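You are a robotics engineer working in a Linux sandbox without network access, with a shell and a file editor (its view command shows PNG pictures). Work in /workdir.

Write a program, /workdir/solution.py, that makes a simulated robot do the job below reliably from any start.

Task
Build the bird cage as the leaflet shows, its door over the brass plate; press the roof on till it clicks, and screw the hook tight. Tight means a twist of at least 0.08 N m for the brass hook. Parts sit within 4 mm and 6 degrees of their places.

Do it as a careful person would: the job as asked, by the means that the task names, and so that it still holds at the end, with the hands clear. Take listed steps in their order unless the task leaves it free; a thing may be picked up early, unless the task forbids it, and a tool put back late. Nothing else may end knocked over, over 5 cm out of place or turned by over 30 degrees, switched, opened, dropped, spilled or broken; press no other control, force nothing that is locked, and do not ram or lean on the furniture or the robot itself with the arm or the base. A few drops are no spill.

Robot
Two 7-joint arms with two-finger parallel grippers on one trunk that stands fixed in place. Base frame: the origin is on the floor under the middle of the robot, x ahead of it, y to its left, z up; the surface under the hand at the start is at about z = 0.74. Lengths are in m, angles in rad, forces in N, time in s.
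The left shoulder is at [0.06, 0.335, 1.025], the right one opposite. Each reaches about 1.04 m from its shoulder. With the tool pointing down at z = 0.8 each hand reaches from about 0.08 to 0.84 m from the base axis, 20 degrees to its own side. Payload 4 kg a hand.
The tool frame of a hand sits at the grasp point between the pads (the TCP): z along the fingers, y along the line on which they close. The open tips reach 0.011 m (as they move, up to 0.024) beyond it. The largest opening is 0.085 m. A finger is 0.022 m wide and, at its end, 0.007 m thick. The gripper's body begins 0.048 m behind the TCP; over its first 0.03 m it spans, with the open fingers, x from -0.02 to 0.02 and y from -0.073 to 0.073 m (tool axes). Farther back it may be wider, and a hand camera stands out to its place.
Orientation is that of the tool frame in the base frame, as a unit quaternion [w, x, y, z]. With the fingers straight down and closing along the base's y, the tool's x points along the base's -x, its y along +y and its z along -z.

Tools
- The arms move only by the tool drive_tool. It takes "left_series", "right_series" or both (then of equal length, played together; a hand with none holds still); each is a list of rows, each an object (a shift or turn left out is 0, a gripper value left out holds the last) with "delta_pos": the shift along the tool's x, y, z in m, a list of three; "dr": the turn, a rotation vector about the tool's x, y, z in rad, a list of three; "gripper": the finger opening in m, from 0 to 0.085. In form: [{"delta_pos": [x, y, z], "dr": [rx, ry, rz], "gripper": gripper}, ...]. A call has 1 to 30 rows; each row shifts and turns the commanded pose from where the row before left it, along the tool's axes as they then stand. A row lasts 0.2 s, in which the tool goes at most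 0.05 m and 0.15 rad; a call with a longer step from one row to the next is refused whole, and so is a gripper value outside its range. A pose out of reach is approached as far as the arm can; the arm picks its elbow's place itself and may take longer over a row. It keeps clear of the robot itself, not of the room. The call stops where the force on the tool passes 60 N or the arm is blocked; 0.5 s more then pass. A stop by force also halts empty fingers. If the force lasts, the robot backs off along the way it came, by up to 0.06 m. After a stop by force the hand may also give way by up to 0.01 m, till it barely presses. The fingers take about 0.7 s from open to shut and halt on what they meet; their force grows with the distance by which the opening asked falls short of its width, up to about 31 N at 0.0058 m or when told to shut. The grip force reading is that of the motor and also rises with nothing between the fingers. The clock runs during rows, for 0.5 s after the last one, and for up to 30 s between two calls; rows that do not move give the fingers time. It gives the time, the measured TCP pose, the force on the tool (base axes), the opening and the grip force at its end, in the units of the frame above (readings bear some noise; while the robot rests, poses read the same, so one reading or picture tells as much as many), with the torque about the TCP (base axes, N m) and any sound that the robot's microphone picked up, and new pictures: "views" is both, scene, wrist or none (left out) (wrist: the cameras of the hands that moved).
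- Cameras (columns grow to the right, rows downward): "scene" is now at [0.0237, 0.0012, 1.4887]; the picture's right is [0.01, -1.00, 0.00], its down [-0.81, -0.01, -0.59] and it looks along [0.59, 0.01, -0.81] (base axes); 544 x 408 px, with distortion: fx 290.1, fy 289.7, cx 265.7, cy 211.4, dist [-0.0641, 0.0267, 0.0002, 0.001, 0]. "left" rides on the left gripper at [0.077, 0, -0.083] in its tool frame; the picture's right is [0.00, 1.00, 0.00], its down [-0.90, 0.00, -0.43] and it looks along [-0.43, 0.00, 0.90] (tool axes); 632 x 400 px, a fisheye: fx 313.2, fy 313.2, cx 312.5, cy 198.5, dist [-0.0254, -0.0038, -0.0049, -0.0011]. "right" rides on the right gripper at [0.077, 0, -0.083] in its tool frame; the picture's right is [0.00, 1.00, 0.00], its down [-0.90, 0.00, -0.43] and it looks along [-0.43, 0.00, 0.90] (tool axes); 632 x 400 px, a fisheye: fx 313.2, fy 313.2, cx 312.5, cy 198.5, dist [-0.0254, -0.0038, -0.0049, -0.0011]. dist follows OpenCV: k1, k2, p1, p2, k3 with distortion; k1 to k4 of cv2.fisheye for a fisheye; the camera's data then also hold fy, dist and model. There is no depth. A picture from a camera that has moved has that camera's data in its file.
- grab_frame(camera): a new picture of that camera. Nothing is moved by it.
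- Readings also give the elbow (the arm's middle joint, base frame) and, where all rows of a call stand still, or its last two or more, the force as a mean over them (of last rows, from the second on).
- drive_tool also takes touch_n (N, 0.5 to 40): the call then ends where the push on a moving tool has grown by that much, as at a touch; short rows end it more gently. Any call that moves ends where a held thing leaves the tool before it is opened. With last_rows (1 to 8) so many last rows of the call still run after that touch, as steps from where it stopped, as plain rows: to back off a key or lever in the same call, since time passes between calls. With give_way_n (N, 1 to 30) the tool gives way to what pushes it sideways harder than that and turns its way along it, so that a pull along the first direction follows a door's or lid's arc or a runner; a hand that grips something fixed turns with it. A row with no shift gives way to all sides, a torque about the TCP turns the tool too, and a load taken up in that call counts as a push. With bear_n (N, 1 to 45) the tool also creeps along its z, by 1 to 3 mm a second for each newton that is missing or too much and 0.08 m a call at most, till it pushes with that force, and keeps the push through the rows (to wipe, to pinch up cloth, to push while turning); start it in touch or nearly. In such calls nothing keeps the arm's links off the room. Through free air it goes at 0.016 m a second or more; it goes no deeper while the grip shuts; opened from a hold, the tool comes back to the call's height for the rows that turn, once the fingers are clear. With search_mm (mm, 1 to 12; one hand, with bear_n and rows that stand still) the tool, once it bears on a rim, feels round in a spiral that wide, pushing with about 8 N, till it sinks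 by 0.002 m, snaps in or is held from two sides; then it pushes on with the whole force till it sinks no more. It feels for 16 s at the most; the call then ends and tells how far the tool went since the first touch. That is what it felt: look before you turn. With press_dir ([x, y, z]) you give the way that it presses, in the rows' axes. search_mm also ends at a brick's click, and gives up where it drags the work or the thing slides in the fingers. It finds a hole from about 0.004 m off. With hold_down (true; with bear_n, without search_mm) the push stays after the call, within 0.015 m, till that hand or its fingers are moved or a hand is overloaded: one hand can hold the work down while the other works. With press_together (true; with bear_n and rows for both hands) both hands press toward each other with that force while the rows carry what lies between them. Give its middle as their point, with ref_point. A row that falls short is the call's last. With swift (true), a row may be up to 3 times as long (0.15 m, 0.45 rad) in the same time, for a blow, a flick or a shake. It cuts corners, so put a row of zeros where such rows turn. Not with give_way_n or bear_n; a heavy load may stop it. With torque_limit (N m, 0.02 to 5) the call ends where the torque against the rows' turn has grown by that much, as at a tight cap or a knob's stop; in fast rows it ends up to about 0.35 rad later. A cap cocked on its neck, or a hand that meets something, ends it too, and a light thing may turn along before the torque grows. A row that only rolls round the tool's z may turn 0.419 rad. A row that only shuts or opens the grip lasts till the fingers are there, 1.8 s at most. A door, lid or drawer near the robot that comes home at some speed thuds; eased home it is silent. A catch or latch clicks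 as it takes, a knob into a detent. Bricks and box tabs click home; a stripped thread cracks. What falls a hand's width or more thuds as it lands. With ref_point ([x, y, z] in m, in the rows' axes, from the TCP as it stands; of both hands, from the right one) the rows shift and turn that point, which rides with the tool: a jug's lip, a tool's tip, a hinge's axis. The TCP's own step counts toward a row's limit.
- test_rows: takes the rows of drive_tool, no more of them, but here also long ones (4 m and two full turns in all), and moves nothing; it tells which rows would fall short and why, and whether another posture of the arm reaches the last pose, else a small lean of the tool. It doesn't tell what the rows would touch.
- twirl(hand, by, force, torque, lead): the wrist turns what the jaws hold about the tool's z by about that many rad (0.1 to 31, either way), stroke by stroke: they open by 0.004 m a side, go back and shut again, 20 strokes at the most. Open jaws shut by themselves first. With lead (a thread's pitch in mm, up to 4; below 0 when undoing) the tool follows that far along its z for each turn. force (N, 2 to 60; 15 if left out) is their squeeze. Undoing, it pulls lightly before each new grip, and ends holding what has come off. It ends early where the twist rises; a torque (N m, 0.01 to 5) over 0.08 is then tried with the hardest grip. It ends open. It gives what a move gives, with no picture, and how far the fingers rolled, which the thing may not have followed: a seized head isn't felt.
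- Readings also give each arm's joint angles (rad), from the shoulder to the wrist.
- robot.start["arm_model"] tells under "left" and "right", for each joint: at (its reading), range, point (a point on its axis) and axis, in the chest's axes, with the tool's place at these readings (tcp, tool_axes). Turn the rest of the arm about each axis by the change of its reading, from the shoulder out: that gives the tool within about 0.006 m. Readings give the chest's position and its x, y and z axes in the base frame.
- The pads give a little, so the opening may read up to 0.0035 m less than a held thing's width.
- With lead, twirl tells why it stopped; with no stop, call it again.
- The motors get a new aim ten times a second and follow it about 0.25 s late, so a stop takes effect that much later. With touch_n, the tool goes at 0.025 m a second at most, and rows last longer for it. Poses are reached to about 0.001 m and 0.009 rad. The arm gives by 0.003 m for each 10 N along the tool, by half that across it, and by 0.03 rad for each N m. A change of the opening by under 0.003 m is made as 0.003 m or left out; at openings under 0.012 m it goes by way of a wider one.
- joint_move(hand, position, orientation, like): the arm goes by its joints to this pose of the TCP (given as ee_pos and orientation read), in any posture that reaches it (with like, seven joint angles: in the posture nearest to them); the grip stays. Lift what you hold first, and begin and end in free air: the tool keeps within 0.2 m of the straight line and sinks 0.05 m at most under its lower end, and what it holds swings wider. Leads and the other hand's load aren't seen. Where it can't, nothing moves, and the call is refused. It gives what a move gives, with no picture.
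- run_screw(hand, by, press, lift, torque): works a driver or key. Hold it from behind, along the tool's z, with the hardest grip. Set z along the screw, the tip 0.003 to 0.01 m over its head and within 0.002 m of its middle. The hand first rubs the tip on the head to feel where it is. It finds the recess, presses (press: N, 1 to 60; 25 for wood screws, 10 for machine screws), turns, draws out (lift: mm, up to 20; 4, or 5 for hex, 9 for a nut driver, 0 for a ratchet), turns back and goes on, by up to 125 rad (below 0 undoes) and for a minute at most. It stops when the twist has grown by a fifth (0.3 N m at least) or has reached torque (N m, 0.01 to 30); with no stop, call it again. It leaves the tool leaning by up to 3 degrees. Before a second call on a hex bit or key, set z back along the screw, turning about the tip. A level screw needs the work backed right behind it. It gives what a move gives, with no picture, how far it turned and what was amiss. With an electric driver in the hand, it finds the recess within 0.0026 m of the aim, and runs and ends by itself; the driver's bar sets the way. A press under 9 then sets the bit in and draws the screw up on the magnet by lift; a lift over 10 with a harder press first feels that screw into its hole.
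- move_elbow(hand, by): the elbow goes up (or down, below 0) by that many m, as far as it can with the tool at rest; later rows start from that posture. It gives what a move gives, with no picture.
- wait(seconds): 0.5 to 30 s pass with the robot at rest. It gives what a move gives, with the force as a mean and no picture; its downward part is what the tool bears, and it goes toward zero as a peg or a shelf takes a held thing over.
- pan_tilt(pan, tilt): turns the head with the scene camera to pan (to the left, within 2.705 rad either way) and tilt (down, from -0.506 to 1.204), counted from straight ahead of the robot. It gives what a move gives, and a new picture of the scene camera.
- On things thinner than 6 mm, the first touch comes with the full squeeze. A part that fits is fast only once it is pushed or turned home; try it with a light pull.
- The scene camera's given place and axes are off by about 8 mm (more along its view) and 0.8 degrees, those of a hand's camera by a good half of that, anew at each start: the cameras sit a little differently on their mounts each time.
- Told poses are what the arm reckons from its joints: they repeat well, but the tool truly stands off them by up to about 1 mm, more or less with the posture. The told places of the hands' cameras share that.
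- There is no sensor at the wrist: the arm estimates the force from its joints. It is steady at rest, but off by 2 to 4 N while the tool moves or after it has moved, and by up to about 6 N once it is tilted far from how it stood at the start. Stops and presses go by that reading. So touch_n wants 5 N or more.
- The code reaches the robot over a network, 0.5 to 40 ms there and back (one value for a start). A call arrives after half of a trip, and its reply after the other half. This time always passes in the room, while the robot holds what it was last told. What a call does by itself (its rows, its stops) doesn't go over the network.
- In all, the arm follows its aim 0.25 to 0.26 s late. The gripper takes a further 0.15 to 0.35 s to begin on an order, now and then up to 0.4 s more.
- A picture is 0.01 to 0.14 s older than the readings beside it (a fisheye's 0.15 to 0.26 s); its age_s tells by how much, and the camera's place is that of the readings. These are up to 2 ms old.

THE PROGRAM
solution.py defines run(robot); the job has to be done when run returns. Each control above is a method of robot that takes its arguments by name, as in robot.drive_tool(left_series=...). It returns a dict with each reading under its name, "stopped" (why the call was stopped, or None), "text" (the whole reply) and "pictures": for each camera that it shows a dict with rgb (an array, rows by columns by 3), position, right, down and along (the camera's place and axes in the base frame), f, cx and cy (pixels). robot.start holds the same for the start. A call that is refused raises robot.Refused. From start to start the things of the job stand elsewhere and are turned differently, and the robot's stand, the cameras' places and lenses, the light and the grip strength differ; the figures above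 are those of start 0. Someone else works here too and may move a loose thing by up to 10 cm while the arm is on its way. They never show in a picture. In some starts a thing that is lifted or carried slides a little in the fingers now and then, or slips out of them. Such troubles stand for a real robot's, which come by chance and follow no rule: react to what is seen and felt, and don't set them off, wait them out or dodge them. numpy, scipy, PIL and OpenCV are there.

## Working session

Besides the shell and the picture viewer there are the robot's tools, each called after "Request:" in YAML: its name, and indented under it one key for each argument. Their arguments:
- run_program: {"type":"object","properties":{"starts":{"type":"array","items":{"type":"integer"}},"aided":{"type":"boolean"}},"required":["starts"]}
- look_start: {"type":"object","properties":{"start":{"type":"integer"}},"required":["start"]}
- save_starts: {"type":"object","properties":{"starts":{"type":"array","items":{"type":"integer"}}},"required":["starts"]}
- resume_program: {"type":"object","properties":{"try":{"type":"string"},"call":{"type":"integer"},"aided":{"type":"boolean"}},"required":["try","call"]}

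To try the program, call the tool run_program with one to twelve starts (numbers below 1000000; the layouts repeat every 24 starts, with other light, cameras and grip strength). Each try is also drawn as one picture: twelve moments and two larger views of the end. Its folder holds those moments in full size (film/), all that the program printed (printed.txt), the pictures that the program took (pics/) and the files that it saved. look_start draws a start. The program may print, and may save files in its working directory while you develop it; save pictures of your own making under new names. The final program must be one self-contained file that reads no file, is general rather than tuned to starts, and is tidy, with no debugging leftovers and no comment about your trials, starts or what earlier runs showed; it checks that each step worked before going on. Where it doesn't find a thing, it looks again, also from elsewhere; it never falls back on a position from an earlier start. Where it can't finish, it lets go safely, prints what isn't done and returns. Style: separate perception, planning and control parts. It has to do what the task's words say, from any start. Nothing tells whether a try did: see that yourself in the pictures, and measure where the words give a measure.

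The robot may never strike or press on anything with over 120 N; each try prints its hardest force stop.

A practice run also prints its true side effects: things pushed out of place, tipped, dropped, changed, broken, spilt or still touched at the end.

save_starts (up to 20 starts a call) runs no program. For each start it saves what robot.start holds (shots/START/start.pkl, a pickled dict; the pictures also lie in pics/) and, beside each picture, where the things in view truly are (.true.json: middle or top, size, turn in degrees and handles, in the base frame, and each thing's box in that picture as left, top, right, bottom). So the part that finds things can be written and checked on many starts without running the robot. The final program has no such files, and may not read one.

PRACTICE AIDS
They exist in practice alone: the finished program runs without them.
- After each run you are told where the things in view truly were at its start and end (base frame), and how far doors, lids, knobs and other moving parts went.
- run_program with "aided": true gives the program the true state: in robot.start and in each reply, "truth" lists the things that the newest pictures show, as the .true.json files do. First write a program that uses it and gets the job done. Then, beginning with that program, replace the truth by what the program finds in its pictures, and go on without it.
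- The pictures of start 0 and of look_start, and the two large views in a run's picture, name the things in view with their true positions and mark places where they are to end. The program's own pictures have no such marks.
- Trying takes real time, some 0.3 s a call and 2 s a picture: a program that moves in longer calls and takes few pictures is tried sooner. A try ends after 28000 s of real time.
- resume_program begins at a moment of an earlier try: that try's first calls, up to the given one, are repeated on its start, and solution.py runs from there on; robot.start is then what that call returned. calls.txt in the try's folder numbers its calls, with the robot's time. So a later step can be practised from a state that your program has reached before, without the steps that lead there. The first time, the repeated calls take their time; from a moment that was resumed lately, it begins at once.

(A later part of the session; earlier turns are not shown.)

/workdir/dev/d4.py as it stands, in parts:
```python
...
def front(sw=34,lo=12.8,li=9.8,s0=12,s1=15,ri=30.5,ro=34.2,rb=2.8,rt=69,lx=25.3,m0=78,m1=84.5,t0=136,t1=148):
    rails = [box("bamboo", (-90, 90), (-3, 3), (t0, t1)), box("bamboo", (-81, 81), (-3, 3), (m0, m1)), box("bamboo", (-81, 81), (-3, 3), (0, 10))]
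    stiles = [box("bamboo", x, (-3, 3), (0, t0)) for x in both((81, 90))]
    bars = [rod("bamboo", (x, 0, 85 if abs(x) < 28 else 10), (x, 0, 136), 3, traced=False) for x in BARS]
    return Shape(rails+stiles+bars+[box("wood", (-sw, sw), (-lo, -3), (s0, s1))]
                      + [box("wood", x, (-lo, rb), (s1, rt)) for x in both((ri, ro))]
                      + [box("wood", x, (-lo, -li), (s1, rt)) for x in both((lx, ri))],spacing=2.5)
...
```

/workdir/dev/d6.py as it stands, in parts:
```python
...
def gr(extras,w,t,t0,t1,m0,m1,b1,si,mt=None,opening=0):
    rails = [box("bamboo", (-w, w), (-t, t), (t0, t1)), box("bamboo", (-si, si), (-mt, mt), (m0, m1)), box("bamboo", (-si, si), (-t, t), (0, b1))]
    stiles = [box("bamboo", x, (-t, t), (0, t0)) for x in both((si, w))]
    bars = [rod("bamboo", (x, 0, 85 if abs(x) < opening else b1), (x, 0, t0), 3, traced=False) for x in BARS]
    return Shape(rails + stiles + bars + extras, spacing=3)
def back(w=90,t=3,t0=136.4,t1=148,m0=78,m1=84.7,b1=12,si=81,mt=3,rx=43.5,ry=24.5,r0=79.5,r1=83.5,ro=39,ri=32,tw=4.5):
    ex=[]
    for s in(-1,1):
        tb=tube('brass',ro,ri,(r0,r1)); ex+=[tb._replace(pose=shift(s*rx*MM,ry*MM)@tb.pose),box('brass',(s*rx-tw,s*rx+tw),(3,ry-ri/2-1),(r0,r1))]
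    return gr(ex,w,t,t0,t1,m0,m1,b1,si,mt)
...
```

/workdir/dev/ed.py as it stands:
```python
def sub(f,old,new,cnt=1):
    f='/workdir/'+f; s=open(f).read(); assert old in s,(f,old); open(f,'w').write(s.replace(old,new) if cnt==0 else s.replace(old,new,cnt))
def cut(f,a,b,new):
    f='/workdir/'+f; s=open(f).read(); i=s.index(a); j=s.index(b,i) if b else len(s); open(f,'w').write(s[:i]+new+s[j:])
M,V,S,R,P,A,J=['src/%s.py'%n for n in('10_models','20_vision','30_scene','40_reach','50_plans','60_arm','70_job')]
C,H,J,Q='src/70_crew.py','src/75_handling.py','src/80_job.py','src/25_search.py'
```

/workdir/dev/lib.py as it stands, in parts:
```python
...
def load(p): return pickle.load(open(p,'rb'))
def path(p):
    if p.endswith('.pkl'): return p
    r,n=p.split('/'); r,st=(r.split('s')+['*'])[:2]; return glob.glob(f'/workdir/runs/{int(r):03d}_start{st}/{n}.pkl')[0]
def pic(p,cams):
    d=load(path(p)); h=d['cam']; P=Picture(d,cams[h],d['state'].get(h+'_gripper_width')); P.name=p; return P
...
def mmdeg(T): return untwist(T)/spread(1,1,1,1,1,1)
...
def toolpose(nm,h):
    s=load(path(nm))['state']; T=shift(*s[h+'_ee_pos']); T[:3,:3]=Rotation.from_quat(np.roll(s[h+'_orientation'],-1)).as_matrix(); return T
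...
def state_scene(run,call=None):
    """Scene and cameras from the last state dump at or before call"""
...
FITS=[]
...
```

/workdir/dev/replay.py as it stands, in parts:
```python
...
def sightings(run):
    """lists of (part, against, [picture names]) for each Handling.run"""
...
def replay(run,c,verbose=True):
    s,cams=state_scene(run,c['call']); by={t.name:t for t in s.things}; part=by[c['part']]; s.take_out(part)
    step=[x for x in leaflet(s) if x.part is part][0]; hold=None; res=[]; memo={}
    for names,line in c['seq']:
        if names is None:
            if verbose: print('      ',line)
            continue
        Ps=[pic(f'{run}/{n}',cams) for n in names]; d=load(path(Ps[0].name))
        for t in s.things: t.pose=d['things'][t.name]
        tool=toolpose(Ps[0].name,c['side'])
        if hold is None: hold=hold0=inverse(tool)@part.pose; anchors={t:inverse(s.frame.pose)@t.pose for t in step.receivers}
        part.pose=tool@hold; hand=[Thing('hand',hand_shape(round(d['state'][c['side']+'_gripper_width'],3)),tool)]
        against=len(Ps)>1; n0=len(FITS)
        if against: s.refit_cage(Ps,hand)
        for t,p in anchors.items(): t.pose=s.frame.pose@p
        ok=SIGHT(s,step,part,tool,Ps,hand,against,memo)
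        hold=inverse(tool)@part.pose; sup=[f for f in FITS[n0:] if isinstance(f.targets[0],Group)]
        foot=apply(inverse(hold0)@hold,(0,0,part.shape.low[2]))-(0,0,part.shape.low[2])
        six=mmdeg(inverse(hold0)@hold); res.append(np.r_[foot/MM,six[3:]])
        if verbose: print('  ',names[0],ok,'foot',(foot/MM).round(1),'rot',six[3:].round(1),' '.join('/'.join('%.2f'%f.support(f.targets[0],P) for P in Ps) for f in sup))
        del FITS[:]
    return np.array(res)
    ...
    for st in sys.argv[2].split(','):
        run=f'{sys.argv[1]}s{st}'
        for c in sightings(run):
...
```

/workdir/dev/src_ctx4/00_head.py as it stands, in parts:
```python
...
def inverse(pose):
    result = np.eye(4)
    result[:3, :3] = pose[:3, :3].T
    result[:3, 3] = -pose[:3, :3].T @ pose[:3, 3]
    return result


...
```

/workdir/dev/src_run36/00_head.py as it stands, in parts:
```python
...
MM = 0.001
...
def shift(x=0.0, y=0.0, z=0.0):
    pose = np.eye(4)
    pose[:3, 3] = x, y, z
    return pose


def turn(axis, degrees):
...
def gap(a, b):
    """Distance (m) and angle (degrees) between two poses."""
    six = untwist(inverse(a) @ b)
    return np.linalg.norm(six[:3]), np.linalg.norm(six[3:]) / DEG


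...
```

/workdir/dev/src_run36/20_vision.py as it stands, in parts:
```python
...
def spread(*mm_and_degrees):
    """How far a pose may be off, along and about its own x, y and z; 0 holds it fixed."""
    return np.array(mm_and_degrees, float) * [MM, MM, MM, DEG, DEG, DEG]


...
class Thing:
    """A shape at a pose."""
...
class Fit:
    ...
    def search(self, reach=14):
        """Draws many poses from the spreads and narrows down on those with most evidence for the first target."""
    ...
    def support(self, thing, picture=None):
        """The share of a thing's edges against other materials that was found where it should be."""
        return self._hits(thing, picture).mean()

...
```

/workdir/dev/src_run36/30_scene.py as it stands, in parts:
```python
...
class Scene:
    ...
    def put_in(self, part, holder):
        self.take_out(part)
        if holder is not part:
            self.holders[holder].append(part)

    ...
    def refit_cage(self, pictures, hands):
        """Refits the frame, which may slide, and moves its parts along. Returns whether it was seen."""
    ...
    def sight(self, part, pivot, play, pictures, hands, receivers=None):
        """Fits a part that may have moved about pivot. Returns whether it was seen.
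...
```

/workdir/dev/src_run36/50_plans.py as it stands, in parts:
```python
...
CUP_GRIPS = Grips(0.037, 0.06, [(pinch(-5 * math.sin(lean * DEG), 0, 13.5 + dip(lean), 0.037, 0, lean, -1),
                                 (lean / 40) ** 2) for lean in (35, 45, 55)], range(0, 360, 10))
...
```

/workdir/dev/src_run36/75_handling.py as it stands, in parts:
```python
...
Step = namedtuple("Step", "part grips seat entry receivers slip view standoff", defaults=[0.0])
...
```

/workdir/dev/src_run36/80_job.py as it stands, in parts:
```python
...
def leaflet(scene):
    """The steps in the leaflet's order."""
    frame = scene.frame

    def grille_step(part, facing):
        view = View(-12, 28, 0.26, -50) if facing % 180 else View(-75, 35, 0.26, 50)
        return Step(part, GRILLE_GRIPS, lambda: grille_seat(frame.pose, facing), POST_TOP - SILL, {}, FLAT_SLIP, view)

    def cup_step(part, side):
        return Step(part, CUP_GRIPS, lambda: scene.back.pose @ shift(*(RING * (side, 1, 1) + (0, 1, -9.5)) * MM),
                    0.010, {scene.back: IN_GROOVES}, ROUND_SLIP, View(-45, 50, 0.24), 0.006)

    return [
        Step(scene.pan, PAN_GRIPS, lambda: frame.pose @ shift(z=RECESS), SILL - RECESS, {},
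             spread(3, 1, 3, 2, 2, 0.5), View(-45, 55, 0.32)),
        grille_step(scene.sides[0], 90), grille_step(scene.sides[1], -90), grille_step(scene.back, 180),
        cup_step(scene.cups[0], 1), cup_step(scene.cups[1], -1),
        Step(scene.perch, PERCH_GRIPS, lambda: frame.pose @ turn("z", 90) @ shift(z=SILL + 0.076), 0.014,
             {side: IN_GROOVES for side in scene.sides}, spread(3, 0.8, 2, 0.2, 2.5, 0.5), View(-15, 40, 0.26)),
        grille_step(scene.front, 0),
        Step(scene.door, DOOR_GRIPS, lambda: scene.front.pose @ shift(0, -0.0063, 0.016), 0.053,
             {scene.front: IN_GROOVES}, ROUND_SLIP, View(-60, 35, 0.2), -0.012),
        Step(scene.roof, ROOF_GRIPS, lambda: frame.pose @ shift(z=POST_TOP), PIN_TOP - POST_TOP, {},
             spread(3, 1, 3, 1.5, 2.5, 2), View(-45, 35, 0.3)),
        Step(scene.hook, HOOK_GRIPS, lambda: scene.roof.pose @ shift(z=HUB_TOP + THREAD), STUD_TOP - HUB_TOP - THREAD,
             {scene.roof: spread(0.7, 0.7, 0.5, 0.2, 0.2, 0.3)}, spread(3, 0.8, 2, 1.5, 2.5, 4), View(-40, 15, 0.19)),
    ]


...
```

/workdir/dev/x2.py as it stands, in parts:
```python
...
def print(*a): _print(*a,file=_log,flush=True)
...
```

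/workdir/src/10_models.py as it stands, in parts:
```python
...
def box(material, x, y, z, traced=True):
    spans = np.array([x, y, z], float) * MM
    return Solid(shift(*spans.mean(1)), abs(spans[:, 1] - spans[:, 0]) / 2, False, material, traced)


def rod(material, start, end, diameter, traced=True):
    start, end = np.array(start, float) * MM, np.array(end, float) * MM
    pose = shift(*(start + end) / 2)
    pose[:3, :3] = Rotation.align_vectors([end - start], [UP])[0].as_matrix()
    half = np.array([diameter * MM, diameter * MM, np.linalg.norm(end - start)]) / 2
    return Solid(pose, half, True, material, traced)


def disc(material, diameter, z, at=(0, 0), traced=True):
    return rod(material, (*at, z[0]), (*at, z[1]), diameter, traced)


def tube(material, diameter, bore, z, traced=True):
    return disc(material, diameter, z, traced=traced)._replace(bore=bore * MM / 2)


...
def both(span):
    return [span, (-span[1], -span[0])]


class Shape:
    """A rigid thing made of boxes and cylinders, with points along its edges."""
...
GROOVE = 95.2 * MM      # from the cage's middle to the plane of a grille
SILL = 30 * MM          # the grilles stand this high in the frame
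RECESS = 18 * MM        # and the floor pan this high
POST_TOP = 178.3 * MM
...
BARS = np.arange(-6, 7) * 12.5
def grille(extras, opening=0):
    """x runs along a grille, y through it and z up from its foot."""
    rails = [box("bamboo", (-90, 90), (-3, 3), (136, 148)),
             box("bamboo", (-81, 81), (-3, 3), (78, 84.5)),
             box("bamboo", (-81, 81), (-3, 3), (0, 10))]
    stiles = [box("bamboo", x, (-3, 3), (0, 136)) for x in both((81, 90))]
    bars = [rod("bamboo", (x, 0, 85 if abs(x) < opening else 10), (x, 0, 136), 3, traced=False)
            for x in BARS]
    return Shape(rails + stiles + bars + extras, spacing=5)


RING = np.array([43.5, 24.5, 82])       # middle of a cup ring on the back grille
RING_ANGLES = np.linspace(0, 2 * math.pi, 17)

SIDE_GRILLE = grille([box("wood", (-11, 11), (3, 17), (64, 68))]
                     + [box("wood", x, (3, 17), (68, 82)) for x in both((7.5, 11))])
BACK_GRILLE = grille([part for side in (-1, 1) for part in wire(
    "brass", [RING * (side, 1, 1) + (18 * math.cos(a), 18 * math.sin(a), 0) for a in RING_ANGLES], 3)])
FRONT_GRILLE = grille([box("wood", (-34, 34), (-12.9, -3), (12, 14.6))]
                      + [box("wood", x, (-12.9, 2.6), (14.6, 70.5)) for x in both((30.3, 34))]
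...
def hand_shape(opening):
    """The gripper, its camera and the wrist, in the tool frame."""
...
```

```bash
cd /workdir; cat src/25_search.py src/40_reach.py
```

```text
# ======================================================================================
# Perception: searching the whole table by colour
# ======================================================================================

class Chart:
    """Views from above, at any height, of how well the pictures' colours suit each material."""
    CELL = 0.003
    LEVEL = 0.008
    X, Y = np.meshgrid(np.arange(0.25, 1.06, CELL), np.arange(-0.76, 0.74, CELL), indexing="ij")
    RIM = 55        # cells around the part of the table that is searched
    UNSEEN = -0.15  # the log odds of a place that no picture shows

    def __init__(self, pictures, known):
        self.odds = {picture: np.where(self._clear(picture, known), self._odds(picture), np.float32(self.UNSEEN))
                     for picture in pictures}
        self.layers = {}

    @staticmethod
    def _odds(picture):
        """Log odds at each pixel: of each material against the bare table, and of the table against the rest."""
        tones = picture.tones(cv2.GaussianBlur(picture.rgb, (0, 0), 0.6))
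        likely = np.array([likeness(tones, colour) for colour in COLOURS]) + 0.1
        table = likely[MATERIAL["table"]]
        odds = likely / np.maximum(table, 0.35)
        odds[[MATERIAL["table"], MATERIAL["hollow"]]] = table / np.maximum(table, likely[MATERIAL["china"]].clip(0.35))
        return np.log(odds).astype(np.float32)

    @staticmethod
    def _clear(picture, known):
        """1 where a pixel shows the table or what stands on it, 0 where it shows the hand or a known thing."""
        a, b = (angles.ravel() for angles in np.meshgrid(np.arange(-1.1, 1.1, 0.02), np.arange(-0.7, 0.7, 0.02)))
        rays = np.c_[np.sin(a) * np.cos(b), np.sin(b), np.cos(a) * np.cos(b)] @ picture.view[:3, :3].T
        eye = picture.view[:3, 3]
        blocks = [Thing("hand", picture.pads, picture.tool)] + [thing for thing in known if thing.shape is not TABLE]
        clear = np.ones(picture.rgb.shape[:2], np.float32)
        for pixel in picture.project(eye + rays[first_hits(blocks, eye, rays)[0] < 2])[0]:
            cv2.circle(clear, np.rint(pixel).astype(int).tolist(), 8, 0, -1)
        return clear

    def layer(self, material, level):
        if (material, level) not in self.layers:
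            points = np.dstack([self.X, self.Y, np.full_like(self.X, TABLE_Z + level * self.LEVEL)])
            total, weights = 0.3 * self.UNSEEN, 0.3
            for picture, odds in self.odds.items():
                if (picture, level) not in self.layers:
                    pixels, inside = picture.project(points)
                    weight = inside * unit(picture.view[:3, 3] - points)[..., 2] ** 4
                    self.layers[picture, level] = np.clip(pixels, -10, 2000).astype(np.float32), weight.astype(np.float32)
                pixels, weight = self.layers[picture, level]
                total = total + weight * cv2.remap(odds[material], pixels, None, cv2.INTER_LINEAR)
                weights = weights + weight
            layer = total / weights
            self.layers[material, level] = (layer + cv2.dilate(layer, np.ones((3, 3)))) / 2
        return self.layers[material, level]

    def _template(self, shape):
        """Points on a shape's top and on the table around it, about as many of each kind."""
        x, y = np.meshgrid(*(np.arange(shape.low[i] - 0.013, shape.high[i] + 0.014, 2 * MM) for i in (0, 1)))
        eye = np.array([0, 0, 9.0])
        rays = unit(np.c_[x.ravel(), y.ravel(), np.zeros(x.size)] - eye)
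        depth, material, _ = first_hits([Thing("sought", shape, np.eye(4))], eye, rays)
        bare = material == MATERIAL["unknown"]
        points = eye + rays * np.where(bare, 9 / -rays[:, 2], depth)[:, None]
        material[bare] = MATERIAL["table"]
        hollow = material == MATERIAL["hollow"]
        points[hollow, 2] = np.median(points[~bare & ~hollow, 2])
        near, far = (cv2.dilate((~bare).reshape(x.shape).astype(np.uint8), np.ones((k, k))).ravel() for k in (5, 15))
        kinds = np.c_[material, np.rint(points[:, 2] / self.LEVEL).astype(int)]
        usable = ~bare | (far > near)
        chance, chosen = np.random.default_rng(0), []
        for kind in np.unique(kinds[usable], axis=0):
            members = np.flatnonzero(usable & (kinds == kind).all(1))
            chosen += list(chance.choice(members, min(int(2 * math.sqrt(len(members))), 80, len(members)), replace=False))
        return points[chosen, :2], kinds[chosen]

    def places(self, shape, yaws):
        """Yields the upright poses at which the colours suit the shape, the best first."""
        points, kinds = self._template(shape)
        rim, (rows, columns) = self.RIM, self.X.shape
        scores = np.zeros((len(yaws), rows - 2 * rim, columns - 2 * rim), np.float32)
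        for score, yaw in zip(scores, yaws):
            cells = np.rint(points @ turn("z", yaw)[:2, :2].T / self.CELL).astype(int).clip(-rim, rim) + rim
            for (i, j), kind in zip(cells, kinds):
                score += self.layer(*kind)[i:i + score.shape[0], j:j + score.shape[1]]
        x, y = self.X[rim:-rim, rim:-rim], self.Y[rim:-rim, rim:-rim]
        while True:
            k, i, j = np.unravel_index(scores.argmax(), scores.shape)
            yield upright(x[i, j], y[i, j], TABLE_Z, yaws[k])
            alike = abs((np.array(yaws) - yaws[k] + 180) % 360 - 180) < 10
            scores[alike[:, None, None] & (np.hypot(x - x[i, j], y - y[i, j]) < 0.016)] = -np.inf


class Strays:
    """The space over the table, marked where the pictures show a shape's colours that no known thing accounts for."""
    CELL = 0.004
    LOW, HIGH = np.array([0.38, -0.64, TABLE_Z - 0.008]), np.array([0.87, 0.58, TABLE_Z + 0.25])
    FLIPS = [np.eye(4)] + [turn(axis, 180) for axis in "xyz"]
    ALL_WAYS = [turn("z", 137.5 * i) @ turn("y", math.acos(z) / DEG) for i, z in enumerate(np.linspace(-0.98, 0.98, 50))]

    def __init__(self, shape, pictures, known):
        self.shape = shape
        cells = np.stack(np.meshgrid(*(np.arange(a, b, self.CELL) for a, b in zip(self.LOW, self.HIGH)), indexing="ij"), -1)
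        total, views = np.zeros((2, *cells.shape[:3]), np.float32)
        for picture in pictures:
            odds, depth = self._odds(picture, known)
            for points, slab_total, slab_views in zip(cells, total, views):
                pixels, inside = picture.project(points)
                u, v = np.rint(pixels[inside]).astype(int).T
                clear = np.linalg.norm(points[inside] - picture.view[:3, 3], axis=1) < depth[v // 2, u // 2] + 2 * MM
                slab_total[inside] += clear * odds[v, u]
                slab_views[inside] += clear
        self.odds = (total - 1.5) / (views + 1.5)

    def _odds(self, picture, known):
        """At each pixel, the log odds of the shape's materials against those expected there, and the depth expected."""
        rays = picture.rays(2)
        depth, material, _ = first_hits(known + [Thing("hand", picture.pads, picture.tool)],
                                        picture.view[:3, 3], rays.reshape(-1, 3))
        tones, material = picture.tones(cv2.GaussianBlur(picture.rgb, (0, 0), 0.6)), material.reshape(rays.shape[:2])
        own = np.max([likeness(tones, COLOURS[index]) for index in set(self.shape.materials) - {MATERIAL["hollow"]}], 0)
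        expected = np.zeros_like(own)
        for index in np.unique(material):
            there = cv2.resize(cv2.dilate((material == index).astype(np.uint8), np.ones((3, 3))), own.shape[::-1])
            expected = np.maximum(expected, there * likeness(tones, COLOURS[index]))
        return np.log((own + 0.1) / (expected + 0.1)), depth.reshape(material.shape)

    def places(self):
        """Poses at which the shape covers most of what is marked, with the turns that colours cannot tell apart."""
        found, turns = (self._blobs()[:3], self.ALL_WAYS) if self.shape is CUP else (self._covers()[:8], self.FLIPS)
        return [pose @ tumble @ shift(*-self.shape.middle) for pose in found for tumble in turns]

    def _blobs(self):
        volume = gaussian_filter(np.maximum(self.odds, -1), 2)
        peaks = np.argwhere(volume == maximum_filter(volume, 15))
        return [shift(*self.LOW + peak * self.CELL) for peak in peaks[np.argsort(-volume[tuple(peaks.T)])]]

    def _covers(self):
        chance, points = np.random.default_rng(0), self.shape.filling(160) - self.shape.middle
        radius = np.linalg.norm(points, axis=1).max()

        def scores(volume, turns, spots):
            cells = np.rint((points @ turns.as_matrix().transpose(0, 2, 1) + spots[:, None] - self.LOW) / self.CELL)
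            return volume.take(np.ravel_multi_index(cells.astype(int).transpose(2, 0, 1), volume.shape, "clip")).mean(1)

        # Many poses start with one of their points on a marked cell. They climb by chance steps; the worse ones drop out.
        marked = np.maximum(self.odds, 0).ravel().astype(float) ** 2 + 1e-9
        seeds = np.transpose(np.unravel_index(chance.choice(marked.size, 20000, p=marked / marked.sum()), self.odds.shape))
        turns = Rotation.random(len(seeds), random_state=0)
        spots = self.LOW + seeds * self.CELL - turns.apply(points[chance.integers(len(points), size=len(seeds))])
        for keep, stride in ((5000, 0.16), (1500, 0.1), (600, 0.05), (400, 0.025)):
            step = stride * (radius + 0.02)
            volume = gaussian_filter(np.maximum(self.odds, -1), 0.4 * step / self.CELL)
            best = np.argsort(-scores(volume, turns, spots))[:keep]
            turns, spots = turns[best], spots[best]
            score = scores(volume, turns, spots)
            for _ in range(30):
                shifts, spins = chance.normal(0, step, (2, keep, 3)) * chance.random((2, keep, 1))
                new_turns = Rotation.from_rotvec(spins / radius) * turns
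                new_score = scores(volume, new_turns, spots + shifts)
                better = (new_score > score)[:, None]
                turns = Rotation.from_quat(np.where(better, new_turns.as_quat(), turns.as_quat()))
                spots, score = spots + better * shifts, np.maximum(score, new_score)
        poses = []
        for index in np.argsort(-score):
            pose = twist(np.r_[spots[index], turns[index].as_rotvec()])
            if all(np.linalg.norm((pose - other)[:3, 3]) > 0.012 or pose[:3, 2] @ other[:3, 2] < 0.9 for other in poses):
                poses.append(pose)
        return poses


# ======================================================================================
# Planning: what the arms can reach
# ======================================================================================

SIGN = {"left": 1, "right": -1}
UPPER_ARM, FOREARM, WRIST = 0.4208, 0.3144, 0.3095
WRIST_LIMITS = np.array([3.054, 2.042, 3.054])
SWIVELS = np.arange(-40, 51, 10) * DEG      # of the elbow about the shoulder-wrist line, from straight up
ROOM = {"left": 0.47, "right": 0.53}        # a wrist farther out comes near to the railing or the wall
TOO_HARD = 30.0
TRAVEL_Z = 1.03

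Posture = namedtuple("Posture", "strain joints elbow")


def shoulder(side):
    return np.array([0.06, 0.335 * SIGN[side], 1.025])


def wrist_of(poses):
    return poses[..., :3, 3] - WRIST * poses[..., :3, 2]


def posture(side, poses):
    """The easiest way to hold the arm through a path: its strain, first joints and elbows."""
    poses = np.reshape(poses, (-1, 4, 4))
    line = wrist_of(poses) - shoulder(side)
    span = np.linalg.norm(line, axis=1, keepdims=True)
    if span.max() > UPPER_ARM + FOREARM - 0.003 or span.min() < 0.255:
        return Posture(np.inf, None, None)
    line = line / span
    above = unit(UP - line * line[:, 2:])
    outward = np.cross(above, line) * SIGN[side]
    along = (UPPER_ARM ** 2 - FOREARM ** 2 + span ** 2) / (2 * span)
    swivel = SWIVELS[:, None, None]
    upper = along * line + np.sqrt(UPPER_ARM ** 2 - along ** 2) * (np.cos(swivel) * above + np.sin(swivel) * outward)
    fore = unit(span * line - upper)
    hinge = unit(np.cross(upper, fore))
    hand = np.stack([np.cross(hinge, fore), hinge, fore], -2) @ (poses[:, :3, :3] * (-1, -1, 1))
    wrists = np.array([np.stack([np.arctan2(flip * hand[..., 1, 2], flip * hand[..., 0, 2]),
                                 flip * np.arccos(np.clip(hand[..., 2, 2], -1, 1)),
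                                 np.arctan2(flip * hand[..., 2, 1], -flip * hand[..., 2, 0])], -1)
                       for flip in (1, -1)])
    elbows = shoulder(side) + upper
    margin = (WRIST_LIMITS - abs(np.unwrap(wrists, axis=2))).min((2, 3))
    strain = ((SWIVELS / 0.7) ** 2 + (wrists[..., 0] ** 2).max(2) / 4
              + (np.maximum(0.45 - margin, 0) / 0.12) ** 2 + np.where(margin < 0.08, np.inf, 0)
              + (np.maximum(0.3 - abs(wrists[..., 1]).min(2), 0) / 0.12) ** 2
              + (np.maximum(abs(elbows[..., 1]).max(1) - 0.48, 0) / 0.03) ** 2
              + (max((wrist_of(poses)[:, 1] * SIGN[side]).max() - ROOM[side], 0) / 0.008) ** 2
              + (max(span.max() - 0.70, 0) / 0.012) ** 2 + (max(0.30 - span.min(), 0) / 0.02) ** 2)
    flip, best = np.unravel_index(strain.argmin(), strain.shape)
    joints = np.r_[shoulder_joints(unit(upper[best, 0]), fore[best, 0], line[0]), wrists[flip, best, 0]]
    joints[::2] *= SIGN[side] * np.array([-1, 1, 1, 1])
    return Posture(strain[flip, best], joints, elbows[best])


def shoulder_joints(upper, fore, heading):
    lean = 1 if upper[:2] @ heading[:2] >= 0 else -1
    first, second = math.atan2(lean * upper[1], lean * upper[0]), lean * math.acos(upper[2])
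    x, y, z = fore @ (turn("z", first / DEG) @ turn("y", second / DEG))[:3, :3]
    return first, second, math.atan2(y, x), math.acos(z)


def line_path(start, end, step=0.04, angle=7.0, long_way=False):
    """Poses along a straight way, without its start. The long way turns the other way round."""
    six = untwist(inverse(start) @ end)
    degrees = np.linalg.norm(six[3:]) / DEG
    if long_way:
        six[3:] *= 1 - 360 / degrees
        degrees = 360 - degrees
    count = max(1, math.ceil(np.linalg.norm(six[:3]) / step), math.ceil(degrees / angle))
    shares = np.arange(1, count + 1)[:, None] / count
    steps = np.tile(np.eye(4), (count, 1, 1))
    steps[:, :3, 3], steps[:, :3, :3] = shares * six[:3], Rotation.from_rotvec(shares * six[3:]).as_matrix()
    return list(start @ steps)


def path_through(poses, step=0.04, angle=7.0):
    return [pose for a, b in zip(poses, poses[1:]) for pose in line_path(a, b, step, angle)]


def drawn_in(side, pose):
    """The pose, moved level toward the shoulder till it is within easy reach."""
    line = wrist_of(pose) - shoulder(side)
    allowed = math.sqrt(max(0.712 ** 2 - line[2] ** 2, 0))
    return shift(*line[:2] * (min(allowed / np.linalg.norm(line[:2]), 1) - 1)) @ pose


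def lofted(side, pose):
    """The pose, lifted clear of all that stands on the table."""
    return drawn_in(side, raised(pose, max(TRAVEL_Z - pose[2, 3], 0)))


def viewpoint(target, azimuth, elevation, distance, roll=0):
    """The tool pose whose camera looks at target along a heading, tipped down by elevation."""
    camera = (shift(*target) @ turn("z", azimuth) @ turn("y", 90 + elevation)
              @ turn("z", roll - 90) @ shift(z=-distance))
    return camera @ inverse(MOUNT)
```

```bash
cd /workdir; grep -n "RING\|SILL\|RECESS" src/*.py | grep -v "^src/10" ; python3 - <<'E'
exec(open('dev/ed.py').read())
sub(M,'SILL = 30 * MM ','SILL = 29 * MM ')
sub(M,'RECESS = 18 * MM ','RECESS = 17 * MM ')
cut(M,'    rails = [box("bamboo"','FRONT_GRILLE =','''    rails = [box("bamboo", (-90, 90), (-3, 3), (136, 148)),
             box("bamboo", (-80.3, 80.3), (-3, 3), (78, 84.6)),
             box("bamboo", (-80.3, 80.3), (-3, 3), (0, 11.7))]
    stiles = [box("bamboo", x, (-3, 3), (0, 136)) for x in both((80.3, 90))]
    bars = [rod("bamboo", (x, 0, 84 if abs(x) < opening else 11), (x, 0, 136), 3, traced=False) for x in BARS]
    return Shape(rails + stiles + bars + extras, spacing=5)


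RINGS = [(43, 25.2), (-43, 25.2)]       # middles of the cup rings on the back grille

SIDE_GRILLE = grille([box("wood", (-10.5, 10.5), (3, 16.5), (66, 69.5))]
                     + [box("wood", x, (3, 16.5), (69.5, 81.8)) for x in both((6.7, 10.5))])
BACK_GRILLE = grille([tube("brass", 37.2, 30.8, (80.2, 84.3), at) for at in RINGS]
                     + [box("brass", (x - 5, x + 5), (3, 8), (80.2, 84.3)) for x, _ in RINGS])
''')
sub(M,'''def tube(material, diameter, bore, z, traced=True):
    return disc(material, diameter, z, traced=traced)._replace''','''def tube(material, diameter, bore, z, at=(0, 0), traced=True):
    return disc(material, diameter, z, at, traced)._replace''')
sub(J,'''    def cup_step(part, side):
        return Step(part, CUP_GRIPS, lambda: scene.back.pose @ shift(*(RING * (side, 1, 1) + (0, 1, -9.5)) * MM),
                    0.010,''','''    def cup_step(part, ring):
        return Step(part, CUP_GRIPS, lambda: scene.back.pose @ shift(ring[0] * MM, ring[1] * MM, 0.072),
                    0.011,''')
sub(J,'cup_step(scene.cups[0], 1), cup_step(scene.cups[1], -1),','*map(cup_step, scene.cups, RINGS),')
sub(J,'''lambda: scene.front.pose @ shift(0, -0.0063, 0.016), 0.053,''','''lambda: scene.front.pose @ shift(0, -0.006, 0.016) @ turn("x", 1), 0.055,''')
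E
grep -n "tube(" src/*.py; cat >> dev/replay.py <<'E'
E
cat > dev/recheck.py <<'E'
"""recheck.py RUN STARTS PART: replays the checks"""
from replay import *
for st in sys.argv[2].split(','):
    run=f'{sys.argv[1]}s{st}'
    for c in sightings(run):
        if re.search(sys.argv[3],c['part']) and 'check' in c:
            s,cams=state_scene(run,c['call']); by={t.name:t for t in s.things}; part=by[c['part']]; s.put_in(part,s.frame)
            step=[x for x in leaflet(s) if x.part is part][0]
            Ps=[pic(f'{run}/{n}',cams) for n in c['check']]; d=load(path(Ps[0].name))
            for t in s.things: t.pose=d['things'][t.name]
            tool=toolpose(Ps[0].name,c['side']); hand=[Thing('hand',hand_shape(round(d['state'][c['side']+'_gripper_width'],3)),tool)]
            s.refit_cage(Ps,hand); del FITS[:]
            ok=s.sight(part,part.pose,spread(2,2,2,1.5,1.5,1.5),Ps,hand,{})
            pl=min((step.seat()@turn('z',y) for y in step.grips.turns),key=lambda p:gap(p,part.pose)[1])
            print(run,c['part'],ok,mmdeg(inverse(pl)@part.pose).round(1),'%.1f'%(gap(pl,part.pose)[0]/MM),' '.join('/'.join('%.2f'%f.support(f.targets[0],P) for P in Ps) for f in FITS))
E
cd dev; A=24,25,26,27,28,29,30,31,32,33,34,35; (OMP_NUM_THREADS=1 python3 recheck.py 36 $A back > /tmp/a.txt 2>&1 &  OMP_NUM_THREADS=1 python3 recheck.py 36 $A door > /tmp/b.txt 2>&1; wait); cat /tmp/a.txt /tmp/b.txt
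```

```text
src/50_plans.py:247:    return frame @ turn("z", facing - 90) @ shift(0, -GROOVE, SILL)
src/80_job.py:14:        return Step(part, GRILLE_GRIPS, lambda: grille_seat(frame.pose, facing), POST_TOP - SILL, {}, FLAT_SLIP, view)
src/80_job.py:17:        return Step(part, CUP_GRIPS, lambda: scene.back.pose @ shift(*(RING * (side, 1, 1) + (0, 1, -9.5)) * MM),
src/80_job.py:21:        Step(scene.pan, PAN_GRIPS, lambda: frame.pose @ shift(z=RECESS), SILL - RECESS, {},
src/80_job.py:25:        Step(scene.perch, PERCH_GRIPS, lambda: frame.pose @ turn("z", 90) @ shift(z=SILL + 0.076), 0.014,
src/10_models.py:45:def tube(material, diameter, bore, z, at=(0, 0), traced=True):
src/10_models.py:216:BACK_GRILLE = grille([tube("brass", 37.2, 30.8, (80.2, 84.3), at) for at in RINGS]
src/10_models.py:232:CUP = Shape([tube("china", 30, 23.6, (1, 15.8)), tube("china", 37, 30.6, (13, 31)),
src/10_models.py:234:             tube("hollow", 30.6, 23.7, (15.8, 16))], spacing=3)
36s24 back grille True [-0.3 -2.4  2.5 -0.7 -0.  -0.1] 3.4 0.72/0.78
36s25 back grille True [-1.4 -2.7  2.7 -0.6 -0.1 -0.6] 4.1 0.77/0.75
36s25 back grille True [ 0.6 -0.3  0.4 -0.   0.1  0.1] 0.8 0.80/0.82
36s26 back grille True [-0.8 -2.6  3.2 -0.5 -0.4 -0.5] 4.2 0.81/0.77
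36s27 back grille True [-0.  -0.2 -0.3  0.1  0.1  0.1] 0.4 0.74/0.76
36s28 back grille True [ 0.5 -0.1 -0.   0.1 -0.1  0.2] 0.5 0.71/0.87
36s29 back grille True [ 0.3  0.4  0.1  0.1 -0.1 -0. ] 0.5 0.76/0.77
36s30 back grille True [ 0.3 -0.3  0.4 -0.1 -0.1  0.1] 0.5 0.85/0.85
36s31 back grille True [-0.3 -0.3 -0.3 -0.2  0.2  0.2] 0.5 0.88/0.84
36s32 back grille True [-0.5  0.6 -0.2  0.  -0.   0.1] 0.8 0.86/0.87
36s33 back grille True [ 0.3 -0.4  0.2 -0.  -0.2  0.1] 0.6 0.81/0.85
36s34 back grille True [-0.6  0.1 -0.   0.1  0.  -0. ] 0.6 0.88/0.89
36s35 back grille True [-0.3 -2.5  2.5 -0.3 -0.4 -0.9] 3.6 0.70/0.69
36s24 sliding door False [-0.2 -0.2  3.7 -0.8  0.   0.1] 3.7 0.18/0.22 0.16/0.19 0.35/0.17 0.37/0.16
36s24 sliding door True [-0.4 -0.1 -0.4 -0.1  0.2  0. ] 0.6 0.50/0.40 0.47/0.40 0.27/0.53 0.05/0.23
36s25 sliding door True [-0.1 -1.  -0.1 -0.4 -0.1 -0.4] 1.0 0.47/0.38 0.50/0.38 0.47/0.38 0.12/0.12
36s26 sliding door True [ 0.6 -1.  -0.1 -1.1 -0.4 -0.2] 1.2 0.56/0.53 0.54/0.59 0.54/0.55 0.17/0.30
36s27 sliding door True [-2.2 -4.6 -4.1  0.5  1.4  0.8] 6.6 0.08/0.17 0.16/0.14 0.69/0.47 0.13/0.18
36s28 sliding door True [ 0.9 -0.3 -0.9 -1.   0.1 -0.1] 1.3 0.54/0.29 0.51/0.32 0.04/0.14 0.08/0.08
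36s29 sliding door True [ 0.2 -0.8  0.6 -0.2 -0.4 -0.5] 1.0 0.40/0.51 0.40/0.44 0.41/0.47 0.05/0.11
36s30 sliding door True [-0.  -0.6 -0.1 -0.1 -0.1 -0.3] 0.6 0.62/0.39 0.60/0.31 0.60/0.33 0.25/0.19
36s31 sliding door True [ 0.8 -0.4 -0.9 -0.7 -0.5 -0.8] 1.2 0.44/0.48 0.47/0.50 0.53/0.44 0.22/0.21
36s32 sliding door True [-0.8  0.5  0.   0.5  0.2 -0.7] 1.0 0.50/0.60 0.51/0.60 0.49/0.63 0.41/0.27
36s33 sliding door True [-0.2 -0.5  0.1 -0.2 -0.2  0.2] 0.6 0.56/0.61 0.56/0.61 0.56/0.57 0.07/0.21
36s34 sliding door True [-0.6 -1.1 -0.  -0.6  0.2 -0.3] 1.3 0.51/0.57 0.51/0.57 0.53/0.55 0.24/0.32
36s35 sliding door True [ 0.6 -0.2 -0.   0.2 -0.6 -0.4] 0.6 0.37/0.36 0.19/0.32 0.36/0.42 0.05/0.19
```

```bash
cd /workdir; wc -l src/*.py; ls dev; ls runs | tail -5
```

```text
    98 src/00_head.py
   286 src/10_models.py
   328 src/20_vision.py
   170 src/25_search.py
   228 src/30_scene.py
   101 src/40_reach.py
   379 src/50_plans.py
   176 src/60_arm.py
   194 src/70_crew.py
   266 src/75_handling.py
   150 src/80_job.py
  2376 total
_st.py
_w.py
aid.py
b1.py
b2.py
b3.py
ba.py
build.py
c1.py
c2.py
cal0.pkl
cams0.pkl
d1.py
d2.py
d3.py
d4.py
d5.py
d6.py
debug.py
e1.py
e10.py
e11.py
e12.py
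e13.py
e14.py
e15.py
e2.py
e3.py
e4.py
e5.py
e6.py
e7.py
e8.py
e9.py
ed.py
f1.py
f10.py
f11.py
f12.py
f13.py
f2.py
f3.py
f4.py
f5.py
f6.py
f7.py
f8.py
f9.py
fallen_34s0.pkl
fallen_34s1.pkl
fallen_34s2.pkl
fallen_34s3.pkl
fallen_34s5.pkl
fallen_34s6.pkl
fallen_34s7.pkl
fallen_34s8.pkl
g1.py
kin.py
lg.sh
lib.py
meas.py
mkres.py
ov.py
p1.py
p2.py
p3.py
rd.py
recheck.py
replay.py
res.py
s1.py
s2.py
s3.py
s4.py
s5.py
sol_28.py
src_ctx10
src_ctx4
src_ctx9
src_run36
stats.py
sum.sh
sup.py
t1.py
t2.py
t3.py
t4.py
t5.py
t6.py
t7.py
truth.py
view.py
x2.py
xlib.py
036_start31
036_start32
036_start33
036_start34
036_start35
```

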